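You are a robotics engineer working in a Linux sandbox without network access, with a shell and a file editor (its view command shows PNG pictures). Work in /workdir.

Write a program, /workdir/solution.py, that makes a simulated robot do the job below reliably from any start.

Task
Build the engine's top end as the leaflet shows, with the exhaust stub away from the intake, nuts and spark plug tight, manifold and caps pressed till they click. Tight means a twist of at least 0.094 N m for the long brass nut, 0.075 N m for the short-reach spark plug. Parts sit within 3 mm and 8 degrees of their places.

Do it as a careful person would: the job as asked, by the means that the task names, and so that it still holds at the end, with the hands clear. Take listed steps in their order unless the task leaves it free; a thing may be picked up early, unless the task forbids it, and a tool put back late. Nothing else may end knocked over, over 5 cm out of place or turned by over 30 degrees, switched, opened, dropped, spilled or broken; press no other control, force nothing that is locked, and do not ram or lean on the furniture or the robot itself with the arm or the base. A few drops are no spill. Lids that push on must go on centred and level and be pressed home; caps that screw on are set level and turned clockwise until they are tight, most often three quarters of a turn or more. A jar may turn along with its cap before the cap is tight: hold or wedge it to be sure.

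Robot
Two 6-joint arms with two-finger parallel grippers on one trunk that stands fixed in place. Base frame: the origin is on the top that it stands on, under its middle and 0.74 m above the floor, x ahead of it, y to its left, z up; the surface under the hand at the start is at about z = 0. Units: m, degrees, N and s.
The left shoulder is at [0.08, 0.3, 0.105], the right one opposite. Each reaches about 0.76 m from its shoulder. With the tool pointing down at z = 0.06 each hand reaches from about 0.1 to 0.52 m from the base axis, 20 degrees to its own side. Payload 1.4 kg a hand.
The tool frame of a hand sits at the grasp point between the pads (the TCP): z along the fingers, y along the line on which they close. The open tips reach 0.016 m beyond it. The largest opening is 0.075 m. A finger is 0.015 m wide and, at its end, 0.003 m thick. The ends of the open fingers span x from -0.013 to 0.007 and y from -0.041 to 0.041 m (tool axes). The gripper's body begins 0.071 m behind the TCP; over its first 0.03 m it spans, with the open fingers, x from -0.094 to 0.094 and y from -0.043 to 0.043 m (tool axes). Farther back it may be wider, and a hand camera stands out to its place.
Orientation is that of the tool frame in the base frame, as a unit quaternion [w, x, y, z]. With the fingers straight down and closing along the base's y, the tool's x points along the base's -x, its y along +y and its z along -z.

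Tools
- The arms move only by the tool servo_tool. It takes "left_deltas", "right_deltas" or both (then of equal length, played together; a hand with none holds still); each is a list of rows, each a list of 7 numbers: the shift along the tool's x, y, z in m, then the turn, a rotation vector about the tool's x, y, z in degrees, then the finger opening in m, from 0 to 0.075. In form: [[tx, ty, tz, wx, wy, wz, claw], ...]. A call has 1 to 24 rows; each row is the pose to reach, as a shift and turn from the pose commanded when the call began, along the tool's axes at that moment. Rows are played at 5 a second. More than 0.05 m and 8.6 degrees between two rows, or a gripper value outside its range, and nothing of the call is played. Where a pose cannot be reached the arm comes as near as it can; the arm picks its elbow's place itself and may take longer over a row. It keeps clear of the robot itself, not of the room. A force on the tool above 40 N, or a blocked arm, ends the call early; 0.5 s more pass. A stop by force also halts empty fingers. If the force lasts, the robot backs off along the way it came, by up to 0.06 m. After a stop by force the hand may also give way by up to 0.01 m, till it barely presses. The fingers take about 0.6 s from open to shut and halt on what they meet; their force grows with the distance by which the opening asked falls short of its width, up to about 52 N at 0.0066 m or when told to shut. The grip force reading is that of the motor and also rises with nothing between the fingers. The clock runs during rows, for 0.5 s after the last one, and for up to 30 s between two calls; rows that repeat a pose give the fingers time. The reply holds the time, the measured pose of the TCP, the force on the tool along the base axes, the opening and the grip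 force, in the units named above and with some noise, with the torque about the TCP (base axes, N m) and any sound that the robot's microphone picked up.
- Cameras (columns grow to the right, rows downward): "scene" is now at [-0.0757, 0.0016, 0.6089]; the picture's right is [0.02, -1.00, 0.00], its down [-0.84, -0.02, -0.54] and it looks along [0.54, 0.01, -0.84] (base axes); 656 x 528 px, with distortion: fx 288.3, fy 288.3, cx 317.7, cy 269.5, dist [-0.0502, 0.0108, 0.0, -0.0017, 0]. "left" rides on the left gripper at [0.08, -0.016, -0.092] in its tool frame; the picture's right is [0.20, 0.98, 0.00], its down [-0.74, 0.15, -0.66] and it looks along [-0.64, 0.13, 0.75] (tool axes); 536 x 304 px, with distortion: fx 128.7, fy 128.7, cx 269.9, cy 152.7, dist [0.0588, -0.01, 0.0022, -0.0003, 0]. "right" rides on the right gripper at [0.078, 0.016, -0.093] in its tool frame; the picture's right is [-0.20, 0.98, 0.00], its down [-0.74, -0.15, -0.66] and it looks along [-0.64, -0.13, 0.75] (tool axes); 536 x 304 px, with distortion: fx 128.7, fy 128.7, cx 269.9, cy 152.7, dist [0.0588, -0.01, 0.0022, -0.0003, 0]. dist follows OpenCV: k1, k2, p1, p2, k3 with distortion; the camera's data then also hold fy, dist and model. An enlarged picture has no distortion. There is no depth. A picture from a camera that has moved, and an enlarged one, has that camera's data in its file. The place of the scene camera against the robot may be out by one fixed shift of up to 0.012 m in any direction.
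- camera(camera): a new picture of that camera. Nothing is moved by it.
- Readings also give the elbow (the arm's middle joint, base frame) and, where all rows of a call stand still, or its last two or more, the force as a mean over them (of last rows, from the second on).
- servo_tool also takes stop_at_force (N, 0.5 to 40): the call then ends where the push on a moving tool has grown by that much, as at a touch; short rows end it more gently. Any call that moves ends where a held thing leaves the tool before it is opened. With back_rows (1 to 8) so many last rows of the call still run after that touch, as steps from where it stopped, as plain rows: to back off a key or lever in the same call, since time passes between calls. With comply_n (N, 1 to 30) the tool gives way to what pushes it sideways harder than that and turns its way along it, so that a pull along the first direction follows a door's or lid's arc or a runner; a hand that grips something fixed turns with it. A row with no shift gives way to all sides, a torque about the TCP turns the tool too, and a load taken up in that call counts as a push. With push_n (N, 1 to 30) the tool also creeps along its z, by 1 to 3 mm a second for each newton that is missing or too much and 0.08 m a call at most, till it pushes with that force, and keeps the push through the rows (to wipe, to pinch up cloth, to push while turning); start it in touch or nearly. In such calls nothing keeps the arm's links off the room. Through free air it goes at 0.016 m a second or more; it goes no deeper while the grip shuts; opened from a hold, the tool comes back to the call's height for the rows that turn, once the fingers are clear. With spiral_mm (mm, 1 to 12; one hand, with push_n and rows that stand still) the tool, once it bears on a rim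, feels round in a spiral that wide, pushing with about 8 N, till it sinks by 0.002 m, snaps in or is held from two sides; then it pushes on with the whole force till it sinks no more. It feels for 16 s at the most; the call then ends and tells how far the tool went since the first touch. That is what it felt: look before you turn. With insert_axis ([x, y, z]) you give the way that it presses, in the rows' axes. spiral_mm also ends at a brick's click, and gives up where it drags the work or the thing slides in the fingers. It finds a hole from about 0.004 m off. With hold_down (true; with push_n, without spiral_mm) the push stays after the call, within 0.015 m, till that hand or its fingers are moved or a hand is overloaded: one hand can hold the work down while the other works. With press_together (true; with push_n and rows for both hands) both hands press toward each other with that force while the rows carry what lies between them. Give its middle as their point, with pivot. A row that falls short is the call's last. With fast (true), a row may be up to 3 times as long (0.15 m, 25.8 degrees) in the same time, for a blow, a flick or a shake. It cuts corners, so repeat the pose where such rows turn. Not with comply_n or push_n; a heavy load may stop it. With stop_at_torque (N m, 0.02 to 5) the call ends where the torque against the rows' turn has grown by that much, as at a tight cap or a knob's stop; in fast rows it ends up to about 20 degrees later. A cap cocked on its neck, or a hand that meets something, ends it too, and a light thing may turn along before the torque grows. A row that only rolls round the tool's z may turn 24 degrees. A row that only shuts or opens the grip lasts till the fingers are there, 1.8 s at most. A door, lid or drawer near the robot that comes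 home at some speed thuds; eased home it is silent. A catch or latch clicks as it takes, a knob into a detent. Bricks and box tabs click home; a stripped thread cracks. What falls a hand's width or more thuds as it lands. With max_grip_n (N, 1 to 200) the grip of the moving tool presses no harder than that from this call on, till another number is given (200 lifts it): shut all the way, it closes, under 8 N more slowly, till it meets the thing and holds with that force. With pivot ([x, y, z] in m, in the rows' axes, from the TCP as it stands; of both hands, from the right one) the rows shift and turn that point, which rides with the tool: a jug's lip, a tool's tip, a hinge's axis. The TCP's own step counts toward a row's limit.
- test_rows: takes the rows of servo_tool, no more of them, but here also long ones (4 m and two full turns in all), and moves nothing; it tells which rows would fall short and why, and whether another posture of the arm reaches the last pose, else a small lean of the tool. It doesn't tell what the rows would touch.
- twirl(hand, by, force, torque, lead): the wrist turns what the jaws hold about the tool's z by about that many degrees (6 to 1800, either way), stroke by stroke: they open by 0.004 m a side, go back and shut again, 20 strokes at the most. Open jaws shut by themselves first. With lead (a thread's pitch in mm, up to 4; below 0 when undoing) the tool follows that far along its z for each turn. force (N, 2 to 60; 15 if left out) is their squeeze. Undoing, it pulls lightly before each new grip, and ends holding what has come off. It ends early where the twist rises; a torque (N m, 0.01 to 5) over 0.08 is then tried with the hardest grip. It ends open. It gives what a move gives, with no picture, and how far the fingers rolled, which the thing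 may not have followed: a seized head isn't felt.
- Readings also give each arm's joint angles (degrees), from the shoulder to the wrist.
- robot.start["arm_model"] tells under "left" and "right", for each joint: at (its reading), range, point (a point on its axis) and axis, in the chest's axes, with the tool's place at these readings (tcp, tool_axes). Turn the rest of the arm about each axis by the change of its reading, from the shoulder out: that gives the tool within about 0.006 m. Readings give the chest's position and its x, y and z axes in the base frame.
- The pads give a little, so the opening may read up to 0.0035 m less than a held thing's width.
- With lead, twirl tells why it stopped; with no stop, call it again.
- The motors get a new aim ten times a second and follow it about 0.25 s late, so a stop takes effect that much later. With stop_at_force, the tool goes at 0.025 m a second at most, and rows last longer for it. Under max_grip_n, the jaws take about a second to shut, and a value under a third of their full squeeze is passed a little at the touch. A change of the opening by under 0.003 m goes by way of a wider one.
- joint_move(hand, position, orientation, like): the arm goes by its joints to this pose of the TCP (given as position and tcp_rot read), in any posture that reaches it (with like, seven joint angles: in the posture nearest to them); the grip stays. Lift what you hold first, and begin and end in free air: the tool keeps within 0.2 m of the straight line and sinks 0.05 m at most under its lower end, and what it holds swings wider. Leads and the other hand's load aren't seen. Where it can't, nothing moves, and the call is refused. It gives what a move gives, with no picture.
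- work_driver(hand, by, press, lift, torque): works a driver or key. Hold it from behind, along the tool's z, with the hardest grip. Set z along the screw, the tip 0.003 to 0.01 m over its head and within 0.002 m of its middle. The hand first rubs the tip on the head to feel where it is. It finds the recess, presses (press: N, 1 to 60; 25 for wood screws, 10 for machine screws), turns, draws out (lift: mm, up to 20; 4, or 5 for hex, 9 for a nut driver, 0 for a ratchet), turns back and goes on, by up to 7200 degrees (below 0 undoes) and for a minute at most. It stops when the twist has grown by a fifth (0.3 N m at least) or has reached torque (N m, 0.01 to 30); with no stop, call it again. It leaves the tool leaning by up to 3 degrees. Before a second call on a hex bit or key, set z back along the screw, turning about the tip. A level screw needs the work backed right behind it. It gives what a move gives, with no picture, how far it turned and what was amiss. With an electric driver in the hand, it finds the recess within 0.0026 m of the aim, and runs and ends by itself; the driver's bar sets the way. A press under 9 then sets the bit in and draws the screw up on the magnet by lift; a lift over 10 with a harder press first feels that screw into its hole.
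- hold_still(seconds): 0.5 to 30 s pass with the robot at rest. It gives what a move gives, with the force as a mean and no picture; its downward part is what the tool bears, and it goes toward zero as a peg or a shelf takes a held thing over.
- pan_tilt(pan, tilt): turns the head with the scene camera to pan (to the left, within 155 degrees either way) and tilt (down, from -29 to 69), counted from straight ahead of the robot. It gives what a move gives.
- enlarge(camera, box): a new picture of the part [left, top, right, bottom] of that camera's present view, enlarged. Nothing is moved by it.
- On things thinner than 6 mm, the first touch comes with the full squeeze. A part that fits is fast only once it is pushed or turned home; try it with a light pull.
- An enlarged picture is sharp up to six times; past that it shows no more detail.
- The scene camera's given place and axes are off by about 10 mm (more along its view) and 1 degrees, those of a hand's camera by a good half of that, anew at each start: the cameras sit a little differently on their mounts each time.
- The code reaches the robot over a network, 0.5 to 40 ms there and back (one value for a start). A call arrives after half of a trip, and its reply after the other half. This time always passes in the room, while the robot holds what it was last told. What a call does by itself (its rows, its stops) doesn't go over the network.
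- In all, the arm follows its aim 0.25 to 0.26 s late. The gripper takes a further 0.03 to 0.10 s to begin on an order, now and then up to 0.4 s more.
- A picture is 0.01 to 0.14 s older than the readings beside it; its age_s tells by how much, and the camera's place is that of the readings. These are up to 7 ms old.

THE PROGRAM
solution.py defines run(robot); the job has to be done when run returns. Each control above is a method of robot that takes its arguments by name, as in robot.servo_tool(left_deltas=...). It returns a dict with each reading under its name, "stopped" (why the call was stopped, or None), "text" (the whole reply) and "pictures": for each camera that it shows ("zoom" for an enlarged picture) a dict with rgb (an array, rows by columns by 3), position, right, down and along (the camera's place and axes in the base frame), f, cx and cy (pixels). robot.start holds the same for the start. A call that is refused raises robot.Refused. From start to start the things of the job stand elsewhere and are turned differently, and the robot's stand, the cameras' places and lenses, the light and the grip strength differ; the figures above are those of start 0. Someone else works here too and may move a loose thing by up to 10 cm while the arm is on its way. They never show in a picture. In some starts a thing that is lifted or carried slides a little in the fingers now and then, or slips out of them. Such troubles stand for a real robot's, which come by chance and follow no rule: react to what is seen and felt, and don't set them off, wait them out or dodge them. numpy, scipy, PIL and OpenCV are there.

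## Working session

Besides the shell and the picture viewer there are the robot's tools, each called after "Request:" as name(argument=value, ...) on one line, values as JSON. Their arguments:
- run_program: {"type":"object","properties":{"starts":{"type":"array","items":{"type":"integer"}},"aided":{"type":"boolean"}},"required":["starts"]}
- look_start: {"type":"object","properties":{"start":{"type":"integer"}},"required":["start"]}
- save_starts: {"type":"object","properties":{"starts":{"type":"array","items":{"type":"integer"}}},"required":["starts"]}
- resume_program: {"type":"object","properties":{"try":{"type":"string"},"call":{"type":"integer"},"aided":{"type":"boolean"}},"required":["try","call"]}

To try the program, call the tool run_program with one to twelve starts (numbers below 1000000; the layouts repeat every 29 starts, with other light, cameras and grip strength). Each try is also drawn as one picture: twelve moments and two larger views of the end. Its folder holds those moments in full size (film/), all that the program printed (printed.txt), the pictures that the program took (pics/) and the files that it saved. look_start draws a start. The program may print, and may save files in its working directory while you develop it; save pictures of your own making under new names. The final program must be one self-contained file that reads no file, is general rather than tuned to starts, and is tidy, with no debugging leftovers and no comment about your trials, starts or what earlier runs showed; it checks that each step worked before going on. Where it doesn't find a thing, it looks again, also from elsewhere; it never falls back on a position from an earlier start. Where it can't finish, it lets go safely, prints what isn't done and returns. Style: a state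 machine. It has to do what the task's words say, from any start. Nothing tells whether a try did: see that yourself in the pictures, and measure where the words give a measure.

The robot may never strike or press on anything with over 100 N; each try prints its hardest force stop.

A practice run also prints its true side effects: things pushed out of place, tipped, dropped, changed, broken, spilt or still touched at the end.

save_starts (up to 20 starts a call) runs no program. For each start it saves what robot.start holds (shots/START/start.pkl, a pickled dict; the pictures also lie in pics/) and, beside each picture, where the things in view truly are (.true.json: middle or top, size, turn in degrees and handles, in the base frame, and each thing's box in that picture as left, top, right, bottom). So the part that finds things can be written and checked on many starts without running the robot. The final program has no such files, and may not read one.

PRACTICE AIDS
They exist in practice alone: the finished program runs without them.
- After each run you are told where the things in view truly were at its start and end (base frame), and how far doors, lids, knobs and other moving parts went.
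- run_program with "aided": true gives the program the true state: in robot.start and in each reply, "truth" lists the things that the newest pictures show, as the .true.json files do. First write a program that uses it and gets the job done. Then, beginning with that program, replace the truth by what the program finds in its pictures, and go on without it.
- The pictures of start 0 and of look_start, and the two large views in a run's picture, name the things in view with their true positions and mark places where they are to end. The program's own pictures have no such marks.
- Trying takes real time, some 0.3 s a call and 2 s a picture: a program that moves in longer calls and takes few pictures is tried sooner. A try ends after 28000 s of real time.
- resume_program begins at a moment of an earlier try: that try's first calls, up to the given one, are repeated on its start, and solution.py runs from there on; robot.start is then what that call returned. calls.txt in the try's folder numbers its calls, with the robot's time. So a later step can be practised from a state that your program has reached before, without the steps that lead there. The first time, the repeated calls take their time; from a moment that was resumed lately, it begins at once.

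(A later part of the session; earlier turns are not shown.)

```bash
cd /workdir && wc -l src/* && cat src/k_builder.py
```

```text
   216 src/a_geometry.py
   248 src/b_shapes.py
   196 src/c_vision.py
   177 src/d_kinematics.py
   152 src/e_world.py
   247 src/f_seeing.py
   266 src/g_robot.py
   399 src/h_planning.py
   153 src/i_surveying.py
   231 src/j_handling.py
   432 src/k_builder.py
  2717 total


# ---------------------------------------------------------------- the state machine

class State(enum.Enum):
    WAKE = "wake"
    SURVEY = "survey"
    SEARCH = "search"
    PEER = "peer"
    CHOOSE = "choose"
    APPROACH = "approach"
    DRAG = "drag"
    TAKE = "take"
    SET_DOWN = "set_down"
    OFFER = "offer"
    ALIGN = "align"
    ENTER = "enter"
    SLIDE = "slide"
    SCREW = "screw"
    TIGHTEN = "tighten"
    PRESS = "press"
    RELEASE = "release"
    CHECK = "check"
    REGRIP = "regrip"
    RECOVER = "recover"
    FINISH = "finish"
    DONE = "done"


class Builder:
    """Each state is the method of that name. It does one thing and returns the state to go on with."""

    PATIENCE = 14

    def __init__(self, robot):
        self.world = World()
        self.rig = Rig(robot, self.world)
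        self.todo = list(STEPS)
        self.arm = self.part = self.grasp = self.stage = self.fitter = None
        self.calibrated = self.guided = self.fast = False
        self.failed, self.setbacks, self.offers, self.drags = [], [], 0, 0

    @property
    def step(self):
        return self.todo[0]

    def work(self, state):
        while state is not State.DONE:
            snapshot(self, state)  #D
            try:
                state = getattr(self, state.value)()
            except Setback as setback:
                note("SETBACK", setback)  #D
                self.setbacks.append(str(setback))
                state = State.RECOVER
            if len(self.setbacks) >= self.PATIENCE and state is not State.DONE:
                state = State.FINISH

    # -- finding

    def wake(self):
        rig = self.rig
        for arm in rig.arms:
            arm.play(arm.rows([READY], 45))
            find_mount(arm)
            arm.play(arm.rows([PARKED], 45))
        rig.call("pan_tilt", pan=0, tilt=64)
        rig.lenses["scene"] = View(rig.call("camera", camera="scene")["pictures"]["scene"])
        find_bench(rig)
        find_leaflet(rig)
        return State.SURVEY

    def survey(self):
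        world, rig = self.world, self.rig
        rig.park()
        views = scene_tiles(rig)
        for view in views:
            anchor(world, view, rig.head_pose)
        for view in views:
            view.T = rig.head_pose()
        for kind in KINDS:
            discover(world, views, kind, open_ground(world))
        world.unseen = table_spots(world)
        for view in views:
            world.unseen = world.unseen[~in_sight(view, world.unseen, world.bodies())]
        if not self.calibrated:
            for arm in rig.arms:
                find_arm(arm)
            self.calibrated = True
        return State.SEARCH

    def search(self):
        """Looks with a hand's camera at parts that showed faintly and, while one is missing, where no picture has."""
        world, doubts = self.world, self.world.doubts
        blind = world.unseen[:0] if world.complete else world.unseen
        if not doubts and not len(blind):
            return State.CHOOSE
        tops = [(*part.middle[:2], part.skin[:, 2].max() + 1) for part in doubts]
        views, seen = look_out(self.rig, np.array([*tops, *blind]))
        world.unseen = np.delete(world.unseen, np.flatnonzero(seen[len(doubts):]), 0)
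        note("looked", len(views), len(world.unseen))  #D
        for part in itertools.compress(doubts, seen):
            part.score = CLEAR
            if views:
                confirm(world, max(views, key=lambda view: view.inside(part.middle)), part)
        for kind in KINDS:
            discover(world, views, kind, open_ground(world))
        return State.SEARCH

    def peer(self):
        """Looks from close by at a part that seems to be beyond gripping."""
        world, part = self.world, self.part
        world.parts.remove(part)
        if part.eye[2] < 400:
            world.mirages.append(part)
        discover(world, look_out(self.rig, part.middle[None])[0], part.kind, open_ground(world))
        return State.SEARCH

    # -- fetching

    def plan(self, parts, arms):
        """Chooses the part that is easiest to fit, and the way. Gives the cost."""
        plans = [(Planner(self.world, arms, self.step, part, self.failed).plan(part.T), part) for part in parts]
        (cost, grasp, stage), self.part = min(plans, key=lambda each: (each[0].cost, -each[1].eye[2]))
        if grasp:
            self.arm, self.grasp, self.stage = grasp.arm, grasp, stage
            note("plan", cost, self.arm.hand, grasp.lean, grasp.why, grasp.grounded, self.part.middle, stage and tilt_of(stage.T))  #D
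        return cost

    def choose(self):
        if not self.todo:
            return State.FINISH
        parts = self.world.loose(self.step.kind)
        if not parts:
            self.setbacks += ["the part is nowhere to be seen"] * (self.PATIENCE // 2)
            self.world.unseen, self.world.mirages = table_spots(self.world), []
            return State.SEARCH
        cramped = [part for part in self.world.parts if self.step.kind is CYLINDER and shut_in(self.world, self.rig.arms, part)]
        if cramped and self.plan(cramped, self.rig.arms) < 55:
            return State.APPROACH
        cost = self.plan(parts, self.rig.arms)
        if cost > 55 and self.part.eye[2] < 400 and self.drags < 3 and dragging(self.world, self.rig.arms, self.part):
            return State.DRAG
        if cost == math.inf:
            self.setbacks.append("there is no way to grip the part")
            return State.PEER
        return State.APPROACH

    def approach(self):
        arm, part = self.arm, self.part
        self.failed += [(arm, self.grasp.tool)] * 2
        arm.other.make_way(part.middle)
        arm.travel(arm.told(self.grasp.over(HOVER)), claw=self.grasp.opening)
        self.sight()
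        del self.failed[-2:]
        if self.drags < 3 and hemmed_in(self.world, part) and dragging(self.world, [arm], part):
            return State.DRAG
        return State.TAKE if self.plan([part], [arm]) < math.inf else State.CHOOSE

    def sight(self):
        """Finds the part with the hand's camera, at once or from a little higher, or else forgets it."""
        arm, part = self.arm, self.part
        for higher in (raised(arm, arm.aim, 12), None):
            view = arm.look(part.middle, min(380.0, 1.2 * zoom_for(part.kind)))
            anchor(self.world, view, arm.camera_pose)
            confirm(self.world, view, part)
            if not part.suspect:
                return
            if higher is not None:
                arm.play(arm.rows([higher], 5) + [higher] * 4)
        self.world.parts.remove(part)
        self.world.mirages.append(part)
        raise Setback("the part isn't where it was seen")

    def drag(self):
        """Draws or pushes a part away from what it lies against, so that the fingers get round it."""
        part = self.part
        self.drags += 1
        arm, tool, step = dragging(self.world, self.rig.arms, part)
        self.arm, middle, above = arm, part.middle, part.skin[:, 2].max() - apply(tool, TOE)[:, 2].min() + HOVER
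        arm.other.make_way(middle)
        arm.travel(arm.told(shift(z=above) @ tool), claw=0)
        self.sight()
        tool = shift(*(part.middle - middle)[:2]) @ tool
        arm.settle(shift(z=above - 8) @ tool, 1.0, 3.0, 3)
        arm.move(shift(z=-2) @ tool, 5)
        arm.play([arm.bearing(shift(*share * step) @ tool, 3) for share in np.linspace(0, 1.25, round(norm(step) / 2.4))])
        note("dragged", gap(tool, arm.tool), step)  #D
        part.T, part.eye = shift(*gap(tool, arm.tool)[:2]) @ part.T, self.rig.head_pose()[:3, 3]
        arm.move(shift(*step[:2], above) @ tool, 10)
        return State.CHOOSE

    def take(self):
        arm, grasp, part = self.arm, self.grasp, self.part
        if not grasp.at_hand:
            self.failed.append((arm, arm.tool))
            self.offers += 1
            if self.offers % 4:
                return State.APPROACH
            arm.travel(arm.told(grasp.over(HOVER)))
        self.failed.append((arm, grasp.tool))
        arm.claw, self.offers = grasp.opening, 0
        arm.settle(grasp.over(4), 1.0, 3.0, 3)
        if grasp.grounded:
            arm.move(shift(z=-1.5) @ grasp.tool, 8)
            arm.play([arm.bearing(grasp.tool, 5 if part.kind.height < 4 else 2)])
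        else:
            arm.settle(grasp.tool, 1.2, 1.5, 2, 10)
        if gap(grasp.tool, arm.tool)[2] > 4 and grasp.snug:
            arm.play([arm.told(shift(*aside) @ grasp.tool) for aside in (*coil(2.5, 14), (0, 0))])
        if gap(grasp.tool, arm.tool)[2] > 4:
            raise Setback("a finger landed on something")
        arm.jaws(0, max_grip_n=part.kind.squeeze)
        nominal = inv(grasp_pose(grasp.hold, grasp.azimuth, grasp.lean))
        note("closed", arm.opening, gap(grasp.tool, arm.tool))  #D
        if part.kind is WASHER and 1 < arm.opening < 5:
            self.lay_flat()
        if not self.gripping:
            raise Setback("the fingers missed the part")
        self.world.parts.remove(part)
        arm.held, arm.grip = part, nudged(nominal, gap(nominal, inv(arm.tool) @ grasp.T) * (1, 0, 1, 0, 1, 0))
        if arm.move(shift(z=16) @ grasp.tool, 8)[2] > 12.5:
            arm.move(grasp.tool)
            self.let_go(grasp.opening)
            self.setbacks += ["the part is stuck fast"] * (self.PATIENCE // 3)
            raise Setback("what the fingers hold doesn't come up")
        arm.move(grasp.over(HOVER), 12)
        return State.SET_DOWN if self.stage else State.OFFER

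    def lay_flat(self):
        """Tips over a washer that has reared up between the fingers."""
        arm, tool = self.arm, self.grasp.tool
        steps = (0, 0), (0, 4), (0, 9), (0, 9), (4, 10), (8, 12), (10, 18)
        arm.claw = 8
        arm.play([arm.told(shift(*aside * tool[:2, 1], up) @ tool) for aside, up in steps])

    @property
    def gripping(self):
        kind = self.part.kind
        return any(hold.width - 4.5 < self.arm.opening < hold.width * (1.18 if kind.period == 60 else 1.02) + 0.5
                   for hold in ([self.grasp.hold] if self.step.thread else kind.holds))

    def set_down(self):
        """Puts the part on the table, to be taken again in a better way."""
        arm, part = self.arm, self.part
        stage = self.stage or Planner(self.world, [arm], self.step, part, []).rest(self.grasp)
        held, kind = stage.tool @ arm.grip, part.kind
        tool = shift(*(stage.T - held)[:2, 3], kind.underside(stage.T) - kind.underside(held)) @ stage.tool
        arm.other.make_way(stage.T[:3, 3])
        arm.travel(arm.told(stage.over(HOVER)))
        anchor(self.world, arm.look(stage.T[:3, 3], 220), arm.camera_pose)
        arm.settle(shift(z=gap(stage.tool, stage.over(HOVER))[2]) @ tool, 1.0, 3.0, 3)
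        arm.move(shift(z=-2) @ tool, 5)
        part.T, part.eye = arm.tool @ arm.grip, arm.camera_pose()[:3, 3]
        self.let_go(stage.opening)
        arm.move(stage.over(HOVER), 10)
        return State.CHOOSE

    def let_go(self, opening):
        arm = self.arm
        arm.held = self.stage = None
        self.world.parts.append(self.part)
        arm.play([arm.q] * 4, [arm.opening - 1, arm.opening + 3.5, opening, opening], max_grip_n=200)
        if arm.opening > opening + 1.5:
            arm.jaws(arm.opening + 6)

    # -- fitting

    def place(self):
        placing = Placing(self.arm, self.step, self.arm.grip, max(self.grasp.width, self.arm.opening), self.world.solids())
        note("placing", placing.cost, yaw_of(placing.seat), placing.release, placing.swing)  #D
        self.fitter = Fitter(self.arm, self.step, placing)
        return placing.cost < math.inf

    def offer(self):
        arm = self.arm
        self.offers += 1
        if self.offers > 8 or not self.place():
            self.setbacks.append("the part can't be fitted as it is held")
            return State.SET_DOWN
        if norm(gap(arm.tool, self.fitter.hover)) > 12:
            arm.travel(arm.told(self.fitter.hover))
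            anchor(self.world, arm.look(self.step.seat[:3, 3] * (1, 1, 0.7), 220), arm.camera_pose)
        if not self.gripping:
            raise Setback("the part has slipped")
        inspect(arm)
        return State.ALIGN if self.place() and norm(gap(arm.tool, self.fitter.hover)) < 20 else State.OFFER

    def align(self):
        self.arm.settle(self.fitter.tool(self.step.entry + 3), 0.7, 1.5, 3)
        self.rig.heard.clear()
        self.fast = False
        return State.ENTER

    def onward(self, state):
        """That state if the part is on its guide; else the part is lifted to be offered again."""
        if self.guided:
            return state
        self.arm.move(self.fitter.hover, 10)
        return State.OFFER

    def enter(self):
        fitter, thread = self.fitter, self.step.thread
        self.guided = fitter.enter(min(3.2 + 0.6 * self.offers, 5.5))
        self.guided = self.guided and (not thread or fitter.engage())
        return self.onward(State.SCREW if thread else State.SLIDE)

    def slide(self):
        release = self.fitter.placing.release
        height = self.fitter.lower(release - (0.5 if release else 4), 1.1 * release + 1.5)
        self.guided = self.fast = height < max(self.step.safe, 1.1 * release + 2)
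        return self.onward(State.RELEASE)

    def screw(self):
        if not self.fitter.firm:
            return State.RELEASE
        self.fitter.run_down(min(self.fitter.offset[2] + 1.5, self.step.thread.depth))
        return State.TIGHTEN

    def tighten(self):
        self.fast = any(self.fitter.tighten() for _ in range(6))
        return State.RELEASE

    def press(self):
        fitter = self.fitter
        self.fast = False
        self.fast = fitter.press(gap(fitter.seat, self.part.T)[2])
        self.arm.claw = fitter.placing.opening
        self.arm.move(fitter.hover, 10)
        return State.CHECK

    def release(self):
        arm, fitter = self.arm, self.fitter
        self.part.T = arm.tool @ arm.grip
        note("released", fitter.offset)  #D
        self.let_go(fitter.placing.opening)
        arm.move(fitter.hover, 15)
        return State.CHECK

    def check(self):
        world, arm, part, step, seat = self.world, self.arm, self.part, self.step, self.fitter.seat
        part.T = seat
        spot, reach = part.middle + (0, 0, step.entry / 2), part.kind.radius + step.entry / 2
        least = TRACE if part.kind is DOWEL else 0.45
        views = self.rig.onlookers(arm, spot, reach) + [arm.look(part.middle, zoom_for(part.kind))]
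        anchor(world, views[-1], arm.camera_pose)
        score, height = height_on_guide(world, views, part, seat, step.entry)
        if score < least:
            arm.watch()
            views = self.rig.onlookers(arm, spot, reach) + [arm.look(spot, 38000 / reach)]
            score, height = height_on_guide(world, views, part, seat, step.entry)
        if score < least:
            world.parts.remove(part)
            self.guided = False
            raise Setback("the part isn't on the engine")
        part.T = shift(z=height) @ seat
        if height > step.slide[1] + 2.5 or not self.fast:
            self.setbacks.append("the part isn't home")
            return State.REGRIP
        if step.clicks and not self.fitter.clicked:
            return State.PRESS
        note("FITTED", part.kind.name)  #D
        part.T, part.fitted, self.guided = seat, True, False
        self.todo.pop(0)
        self.failed, self.setbacks, self.offers, self.drags = [], [], 0, 0
        return State.CHOOSE

    def regrip(self):
        """Takes hold of a part that is on its guide but not home."""
        arm, part, height = self.arm, self.part, gap(self.step.seat, self.part.T)[2]
        placing, arm.grip = second_grip(arm, self.step, height, self.world.solids(but=part))
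        if placing.cost == math.inf:
            raise Setback("there is no room to take hold of the part again")
        self.fitter = fitter = Fitter(arm, self.step, placing)
        note("regrip", placing.cost, 180 - tilt_of(arm.grip), placing.release, placing.swing)  #D
        if norm(gap(arm.tool, fitter.hover)) > 12:
            arm.travel(arm.told(fitter.hover), claw=placing.opening)
            anchor(self.world, arm.look(part.middle, 220), arm.camera_pose)
        arm.claw = placing.opening
        arm.settle(fitter.hover, 1.0, 3.0, 2)
        arm.settle(fitter.tool(max(height, placing.release)), 1.5, 2.0, 2, 10)
        arm.jaws(0, max_grip_n=part.kind.squeeze)
        if not self.gripping:
            raise Setback("the fingers missed the part")
        self.world.parts.remove(part)
        arm.held = part
        if self.step.clicks:
            self.guided = False
            return self.onward(State.OFFER)
        return State.ENTER if height > self.step.entry - 3.5 else State.SCREW if self.step.thread else State.SLIDE

    # -- when something has gone wrong

    def recover(self):
        arm = self.arm
        if self.world.leaflet is None:
            return State.WAKE
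        if arm and arm.held and self.guided:
            return State.RELEASE
        if arm and arm.held and "left the tool" in self.setbacks[-1]:
            arm.jaws(0)
        if arm and arm.held and arm.opening < 3:
            arm.held = None
        if arm and room(arm, arm.q, self.world.solids(), arm.opening, arm.carried) < 8:
            if not arm.held:
                arm.claw = max(arm.opening + 6, self.grasp.opening if self.grasp else 0)
            higher = raised(arm, arm.q, 30)
            arm.play(arm.rows([arm.q, arm.q if higher is None else higher], 10))
        if arm and arm.other.watching and "reach" in self.setbacks[-1]:
            arm.other.park()
        if arm and arm.held:
            return State.SET_DOWN if self.stage or not self.gripping or self.offers > 2 else State.OFFER
        if self.guided:
            return State.CHECK
        return State.CHOOSE if self.world.complete and self.calibrated else State.SURVEY

    def finish(self):
        """Lets go, clears the hands and tells what isn't done."""
        endings = [self.recover] if self.setbacks else []
        endings += [lambda: self.arm and self.arm.held and (self.release if self.guided else self.set_down)()]
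        for ending in endings + [arm.park for arm in self.rig.arms if self.world.leaflet is not None]:
            try:
                ending()
            except Setback as setback:
                print("While stopping:", setback)
        if self.todo:
            print(f"Not done ({self.setbacks[-1]}):", ", ".join(step.kind.name for step in self.todo))
        return State.DONE


def run(robot):
    Builder(robot).work(State.WAKE)
```

```bash
cd /workdir && cat src/j_handling.py && cat src/e_world.py
```

```text
# ---------------------------------------------------------------- handling a part

def zoom_for(kind):
    return min(520.0, 12000 / kind.radius)


def coil(radius, count):
    """Level steps along a spiral that widens to a radius."""
    return [radius * ((k + 1) / count) ** 0.7 * turn(2, 54 * k)[:2, 0] for k in range(count)]


def in_fingers(views, arm):
    """How well the pictures, the last from the hand's own camera, show the held part between the pads, and its pose."""
    def best(guesses, reach):
        found = [match(views, kind, guess, spread, others, reach, slack=slack) for guess in guesses]
        return max(((score * between_pads(kind, inv(tool) @ T), T) for score, T in found), key=lambda each: each[0])

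    kind, tool, others = arm.held.kind, arm.tool, arm.world.bodies()
    slack = (0.5, 0.5, 5), (1, 1, 3), (0.05, 0.05, 0.9)
    T, spread = tool @ arm.grip, spread_in(tool, (2, 0.25, 2, 0.4, 4, 0.4))
    guesses = [about(T, kind.middle)(np.r_[0, 0, 0, tilt * tool[:3, 1]]) for tilt in (0, -8, 8, -18, 18)]
    guesses = [T, follow(views[-1], kind, guesses, spread, others, 8, views[-1].T[:3, 2])[1]]
    guesses += [shift(*depth * unit(apply(T, kind.middle) - views[-1].eye)) @ guesses[1] for depth in (-9, -4, 4, 9)]
    spins = range(0, kind.period, 15) if kind.facets < kind.period <= 180 else [0]
    spread = spread + spread_in(T, (0, 0, 0, 0, 0, 8 if len(spins) > 1 else 0))
    T = best(guesses, 7)[1]
    return best([T @ turn(2, spin) for spin in spins], 5)


def between_pads(kind, grip):
    """Whether the fingers can hold a part that has this pose in the tool's frame."""
    return abs(apply(grip, kind.middle)[1]) < 2 + 0.06 * kind.radius and bite(apply(grip, kind.skin)) > -2


def inspect(arm):
    """Measures how the held part sits in the fingers."""
    world, kind = arm.world, arm.held.kind
    middle = apply(arm.tool @ arm.grip, kind.middle)
    views = arm.rig.onlookers(arm, middle - (0, 0, 15), kind.radius + 20)
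    views.append(arm.look(middle - (0, 0, 8), zoom_for(kind)))
    anchor(world, views[-1], arm.camera_pose)
    score, T = in_fingers(views, arm)
    note("inspect", score, [match([view], kind, T, [0.1] * 6, world.bodies())[0] for view in views], gap(arm.grip, inv(arm.tool) @ T))  #D
    mark_part(views, kind, T)  #D
    if score < TRACE:
        raise Setback("the part doesn't show in the fingers")
    arm.grip = inv(arm.tool) @ facing_right(views, kind, T, world.bodies(), 10)


def height_on_guide(world, views, part, seat, entry):
    """How well the pictures show the part over its seat, and how high."""
    kind, others, heights = part.kind, world.bodies(but=part), np.arange(0, entry + 3, 1.5)
    rough = np.zeros(len(heights))
    for (k, height), view in itertools.product(enumerate(heights), views):
        T, small = shift(z=height) @ seat, view.halved(1 if kind.radius > 30 else 0)
        points, along = outline(kind.shape, T, view.eye, others + view.near, 120)
        if len(points):
            rough[k] += len(points) * peak(small.slide(*small.trace(inv(view.T) @ T, points, along), 2))[0]
    spread = (1, 1, 2, 3, 3, 2) if kind.height < 4 else (0.5, 0.5, 2, 1, 1, 10 if kind.period == 60 else 2)
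    found = []
    for height, spin in itertools.product({0, *heights[np.argsort(rough)[-3:]]}, (0, 20, 40) if kind.period == 60 else [0]):
        score, T = match(views, kind, shift(z=height) @ seat @ turn(2, spin), spread, others, 6)
        score *= max(likeness(view, kind, T, others + view.near) for view in views)
        found.append((score - 0.04 * max(0.0, norm(gap(seat, T)[:2]) - 1.2), T))
    score, T = max(found, key=lambda each: each[0])
    note("check", kind.name, score, [match([view], kind, T, [0.1] * 6, others)[0] for view in views], gap(seat, T), "home", found[0][0])  #D
    mark_part(views, kind, T)  #D
    return score, T[2, 3] - seat[2, 3]


class Fitter:
    """Moves a held part along and about the upright line through its seat."""

    def __init__(self, arm, step, placing):
        self.arm, self.step, self.placing, self.seat = arm, step, placing, placing.seat
        self.aside = np.zeros(2)

    def tool(self, height, aside=(0, 0), yaw=0.0):
        return shift(*(self.aside + aside), height) @ self.seat @ turn(2, yaw) @ inv(self.arm.grip)

    @property
    def hover(self):
        return self.tool(self.step.entry + Placing.ABOVE)

    @property
    def offset(self):
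        """Where the part is against its seat."""
        return gap(self.seat, self.arm.tool @ self.arm.grip)

    def feel(self, radius, force):
        """Feels round in a widening spiral with a push that comes and goes, so that the part doesn't stick. A part
        that fits only one way round is twisted to and fro."""
        arm, kind, height = self.arm, self.step.kind, self.offset[2]
        twist = math.degrees(0.4 * radius / kind.radius) if kind.period >= 180 else 0
        poses = [self.tool(height, aside, twist * math.sin(0.63 * k)) for k, aside in enumerate(coil(radius, 22))]
        pushes = [-0.5, force] * 11 + [force / 2] * 2
        arm.play([arm.bearing(T, push) for T, push in zip(poses + [self.tool(height - 1)] * 2, pushes)])

    def enter(self, radius):
        """Lowers the part onto its guide, and feels for it that far round where it lands beside it."""
        arm, entry, thread = self.arm, self.step.entry, self.step.thread
        inside = entry - (0.55 * (entry - thread.depth) if thread else 3.5)
        arm.move(self.tool(entry - 5), 3)
        note("peck", self.offset, "sunk", entry - self.offset[2])  #D
        if self.offset[2] > inside:
            self.feel(radius, 4)
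            note("stir", self.offset, "sunk", entry - self.offset[2])  #D
        if self.offset[2] > inside:
            return False
        if self.step.kind in (DOWEL, WASHER):
            self.aside = 0.6 * self.offset[:2]
            return norm(self.offset[:2]) < 6 and self.captive()
        guided = not self.astray
        self.aside = self.offset[:2] * (1.0 if thread else 0.0)
        return guided

    def captive(self):
        """Whether a stud holds the part back when it is tugged to both sides."""
        across, height, ends = unit(self.arm.tool[:2, 1]), self.offset[2], []
        for way in (9, -9):
            self.arm.play([self.arm.told(self.tool(height - 1, way * across))] * 2)
            ends.append(self.offset[:2] @ across)
        self.arm.move(self.tool(height, 1.5 * across))
        note("tug", ends[0] - ends[1], self.offset)  #D
        return ends[0] - ends[1] < (7.5 if self.step.kind is DOWEL else 10)

    @property
    def astray(self):
        return norm(self.offset[:2] - self.aside) > (4 if self.step.kind.radius < 30 else 6)

    def lower(self, goal, enough):
        """Slides the part toward a height till it is low enough, and shakes it where it sticks. Gives its height."""
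        arm, stuck = self.arm, 0
        while self.offset[2] > enough and stuck < 5:
            before = self.offset[2]
            if stuck:
                self.feel(2.2 + stuck / 2, 3.5 + stuck / 2)
            else:
                arm.move(self.tool(max(goal, before - 14)), 7)
            note("lower", stuck, self.offset)  #D
            if self.astray:
                return math.inf
            stuck = 0 if self.offset[2] < before - (1.5 if stuck else 3) else stuck + (2 if before < self.step.slide[2] else 1)
        return self.offset[2]

    # -- parts that click

    @property
    def clicked(self):
        sounds = [sound for sound in self.arm.rig.heard if sound in ("snap", "click", "pop")]
        return bool(sounds) and sounds[-1] != "pop"

    def press(self, height):
        """Presses ever harder with the fingertips on the part, which stands free at a height, till it clicks."""
        arm, tool = self.arm, self.tool(0)
        tip = apply(tool, (np.clip(-100 * tool[2, 0], -5.5, 5.5), 0, TIP - 1))
        tool = shift(*apply(self.seat, (0, 0, height + self.step.kind.height)) - tip) @ tool
        arm.jaws(self.step.tips)
        arm.settle(shift(z=5) @ tool, 0.8, 2.0, 3)
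        arm.move(shift(z=-2) @ tool, 4)
        for force in (6, 10, 14, 18, 22):
            if not self.clicked:
                arm.play(arm.rows([arm.bearing(tool, force)], 6, 3))
                note("press", force, gap(tool, arm.tool))  #D
        arm.play(arm.rows([arm.told(tool), arm.told(shift(z=8) @ tool)], 6, 3))
        return self.clicked

    # -- parts that screw

    @property
    def firm(self):
        """Whether the part sits well enough in the fingers to be screwed down."""
        hold, grip = self.step.kind.holds[0], self.arm.grip
        return bite(apply(grip, np.linspace((0, 0, hold.bottom), (0, 0, hold.top)))) > 2.8 and tilt_of(grip) > 127

    @property
    def stroke(self):
        """The yaws from and to which the hand turns, where possible a whole number of flats apart."""
        back, forth = self.placing.swing
        slack = (back + forth) % 60 if back + forth > 120 else 0
        return back - slack / 2, slack / 2 - forth

    def arc(self, height, start, end, step, push=0.0):
        yaws = np.linspace(start, end, 1 + math.ceil(abs(end - start) / step + 1e-3))[1:]
        return [self.arm.bearing(self.tool(height, yaw=yaw), push) for yaw in yaws]

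    def engage(self):
        """Turns the part onto its thread, and tries with a light pull whether it has taken."""
        arm, end = self.arm, self.stroke[1]
        arm.play(self.arc(self.offset[2], 0, end, 7.5, 3), max_grip_n=25)
        height = self.offset[2]
        arm.play([arm.told(self.tool(height + lift, yaw=end)) for lift in (3, 6, 6)])
        note("pull", height, self.offset, arm.opening)  #D
        taken = self.offset[2] < min(height + 3.5, self.step.thread.depth + 4.5)
        arm.play([arm.told(self.tool(self.offset[2] if taken else self.step.entry + 6, yaw=end))])
        return taken

    def swing_back(self, height, yaw, turning=(), **options):
        """After the rows that turn, opens the fingers and takes them back to the start of a stroke."""
        arm, start = self.arm, self.stroke[0]
        path = [*turning, turning[-1] if turning else arm.aim, *self.arc(height, yaw, start, 21)]
        arm.play(path, [0] * len(turning) + [self.placing.opening] * (len(path) - len(turning)), fast=True, **options)
        left = gap(arm.tool, self.tool(height, yaw=start))[:3]
        arm.trim = np.clip(arm.trim + 0.5 * left, -8, 8)
        note("swung", height, left, arm.trim)  #D

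    def run_down(self, height):
        """Spins the part down from a height, with a grip so light that it slips round it on the seat."""
        (start, end), pitch = self.stroke, self.step.thread.pitch
        self.swing_back(height, self.offset[5])
        while height > -0.1 * pitch:
            height -= pitch * (start - end) / 360
            turning = self.arc(height, start, end, 18)
            self.swing_back(height, end, [self.arm.aim, *turning, turning[-1]], max_grip_n=9)

    def tighten(self):
        """One stroke with the squeeze under which the part's corners force the fingers apart at twice the twist
        that is asked for. Gives whether they did."""
        arm, (start, end), flats = self.arm, self.stroke, self.step.kind.holds[0].width
        arm.jaws(0, max_grip_n=2.1 * self.step.thread.tight / (0.65 * flats / 1000))
        narrowest = arm.opening
        for yaw in np.arange(start, end + 11, -12):
            arm.play(self.arc(0, yaw, yaw - 12, 7))
            note("tighten", arm.opening, "lag", self.offset[5] - yaw + 12, "Mz", arm.rig.readings[arm.hand + "_ft_torque"][2], self.offset[:3])  #D
            narrowest = min(narrowest, arm.opening)
            if arm.opening > narrowest + 0.06 * flats and narrowest > flats - 3:
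                return True
        self.swing_back(0, end)
        return False


# ---------------------------------------------------------------- what stands where

def solid(points, top=None):
    """An upright box or cylinder round the points: middle, direction, half sides, rounding and top."""
    flat = np.ascontiguousarray(points[:, :2], np.float32)
    top = points[:, 2].max() if top is None else top
    (x, y), (length, width), angle = cv2.minAreaRect(flat)
    radius = float(np.linalg.norm(flat - (x, y), axis=1).max())
    if math.pi * radius ** 2 < length * width:
        return [x, y, 1, 0, 0, 0, radius, top]
    return [x, y, math.cos(math.radians(angle)), math.sin(math.radians(angle)), length / 2, width / 2, 0, top]


def stepped(points, shares=(0, 0.3, 0.5, 0.7)):
    """Solids that follow a body where it narrows toward its top."""
    low, high = points[:, 2].min(), points[:, 2].max()
    solids = []
    for lower, upper in zip(shares, (*shares[1:], 1)):
        step = solid(points[points[:, 2] >= low + lower * (high - low)], low + upper * (high - low))
        if solids and sum(step[4:7]) > sum(solids[-1][4:7]) - 1.5:
            solids[-1][7] = step[7]
        else:
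            solids.append(step)
    return solids


def beside(solids, points):
    """How far each point is from each solid, seen from above."""
    x, y, c, s, a, b, rounding, _ = solids.T[:, :, None]
    dx, dy = points[:, 0] - x, points[:, 1] - y
    u, v = np.abs(c * dx + s * dy) - a, np.abs(c * dy - s * dx) - b
    return np.sqrt(np.maximum(u, 0) ** 2 + np.maximum(v, 0) ** 2) + np.minimum(np.maximum(u, v), 0) - rounding


def floor_under(solids, points, margin):
    """The top of the highest solid that comes within a margin of each point, seen from above."""
    return ((beside(solids, points) < margin) * solids[:, 7:]).max(0)


def distances(solids, points, far=40.0):
    """How far each point is from the nearest solid."""
    low, high = points.min(0), points.max(0)
    close = beside(solids, (low + high)[None] / 2)[:, 0] < far + norm((high - low)[:2]) / 2
    solids = solids[close & (solids[:, 7] > low[2] - far)].astype(np.float32)
    points = points.astype(np.float32)
    side, over = beside(solids, points), points[:, 2] - solids[:, 7:]
    apart = np.where((side > 0) & (over > 0), np.sqrt(side * side + over * over), np.maximum(side, over))
    return apart.min(0, initial=far)


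FIXED = np.array([solid(piece.faces.reshape(-1, 3)) for piece in FIXTURES + NEIGHBOURS + [TABLE]]
                 + [[x + dx, y + dy, 1, 0, 0, 0, (outer - inner) / 2, top] for x, y, outer, inner, top in HOLDERS
                    for dx, dy, _ in circle((outer + inner) / 2, 0, int(outer))])


class Part:
    """A part with its pose, how well it showed there and from where. It is suspect if a second look didn't show it."""

    def __init__(self, kind, T, score, eye):
        self.kind, self.T, self.score, self.eye = kind, T, score, eye
        self.fitted = self.suspect = False

    @property
    def middle(self):
        return apply(self.T, self.kind.middle)

    @property
    def skin(self):
        return apply(self.T, self.kind.skin)

    def overlaps(self, other):
        """Whether the two can't both be there, or are one part seen at two depths."""
        if self.kind is other.kind and norm(np.cross(other.middle - self.middle, unit(self.eye - self.middle))) < 6:
            return True
        return any(beside(np.array([solid(a.skin)]), b.middle[None])[0, 0] < 0
                   and b.skin[:, 2].min() < a.skin[:, 2].max() - 0.6 and a.skin[:, 2].min() < b.skin[:, 2].max() + 1
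                   for a, b in ((self, other), (other, self))) or norm(self.middle - other.middle) < 8


class World:
    """The bench with the parts that are known to lie on it or to sit on the engine."""

    def __init__(self):
        self.calibration = Calibration()
        self.leaflet = None
        self.parts, self.mirages, self.unseen = [], [], np.zeros((0, 3))

    @property
    def base(self):
        return inv(self.calibration.bench())

    @property
    def complete(self):
        return sum(not part.suspect for part in self.parts) == len(STEPS)

    @property
    def doubts(self):
        return [part for part in self.parts if part.score < CLEAR and not part.suspect]

    @property
    def blind(self):
        """Solids for the spots that no picture has shown."""
        return np.c_[self.unseen[:, :2], np.tile([1, 0, 0, 0, 8, 0], (len(self.unseen), 1))]

    def loose(self, kind):
        return [part for part in self.parts if part.kind is kind and not part.fitted]

    def bodies(self, but=None):
        return [(BENCH, np.eye(4))] + [(part.kind.shape, part.T) for part in self.parts if part is not but]

    def furniture(self):
        """The solids of everything but the parts."""
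        robot = [circle(52, 60), circle(42, 130), circle(24, 330) - (8, 0, 0), circle(40, 700) - (50, 0, 0)]
        robot += [ring + (60, y, 0) for y in (-300, 300) for ring in (circle(40, 140), oblong(68, 200, 2))]
        board = [oblong(200 - x, 435, 1.74 * (x + 10)) + (100 + x / 2 - 3, 0, 0) for x in range(0, 150, 10)]
        return np.r_[FIXED, [solid(apply(self.base, ring)) for ring in robot],
                     [solid(apply(self.leaflet, ring)) for ring in board]]

    def solids(self, but=None):
        parts = [step for part in self.parts if part is not but for step in stepped(part.skin)]
        return np.r_[self.furniture(), np.reshape(parts, (-1, 8))]

    def floors(self):
        """The solids on which a part may rest."""
        solids = np.r_[self.furniture(), np.reshape([solid(part.skin) for part in self.parts if part.fitted], (-1, 8))]
        engine = np.hypot(*solids[:, :2].T) < 100
        return solids[(solids[:, 4:6].max(1) > 16) & (engine | (solids[:, 7] < 18))]


def unrest(solids, kind, T):
    """How deep a part with that pose would be in the solids, or how far from support one side of it would be or,
    if it leans, its foot."""
    points = apply(T, kind.skin)
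    apart = distances(solids, points, 10.0)
    sides = circle(1, 0, 8) @ (points - apply(T, kind.middle)).T > -0.1 * kind.radius
    lowest = points[[points[:, 2].argmin()]]
    hanging = (lowest[0, 2] - floor_under(solids, lowest, 0.5)[0]) * (15 < kind.tilt(T) < 70)
    return float(max(-apart.min(), np.where(sides, apart, 10).min(1).max(), hanging))


def supported(floors, kind, T, eye):
    """The poses like T, on the line of sight through it, in which a part rests on one of the floors."""
    middle, found = apply(T, kind.middle), []
    levels = np.unique(floors[:, 7])[::-1]
    moves = (levels - kind.underside(T))[:, None] * (middle - eye) / (middle[2] - eye[2])
    for level, move, apart in zip(levels, moves, beside(floors, middle + moves).T):
        if (apart[floors[:, 7] == level].min() < (0.5 * kind.radius if kind.height < 2 else 2.5)
                and apart[floors[:, 7] > level].min(initial=0) > -1.5):
            found.append(shift(*move) @ T)
    return found
```

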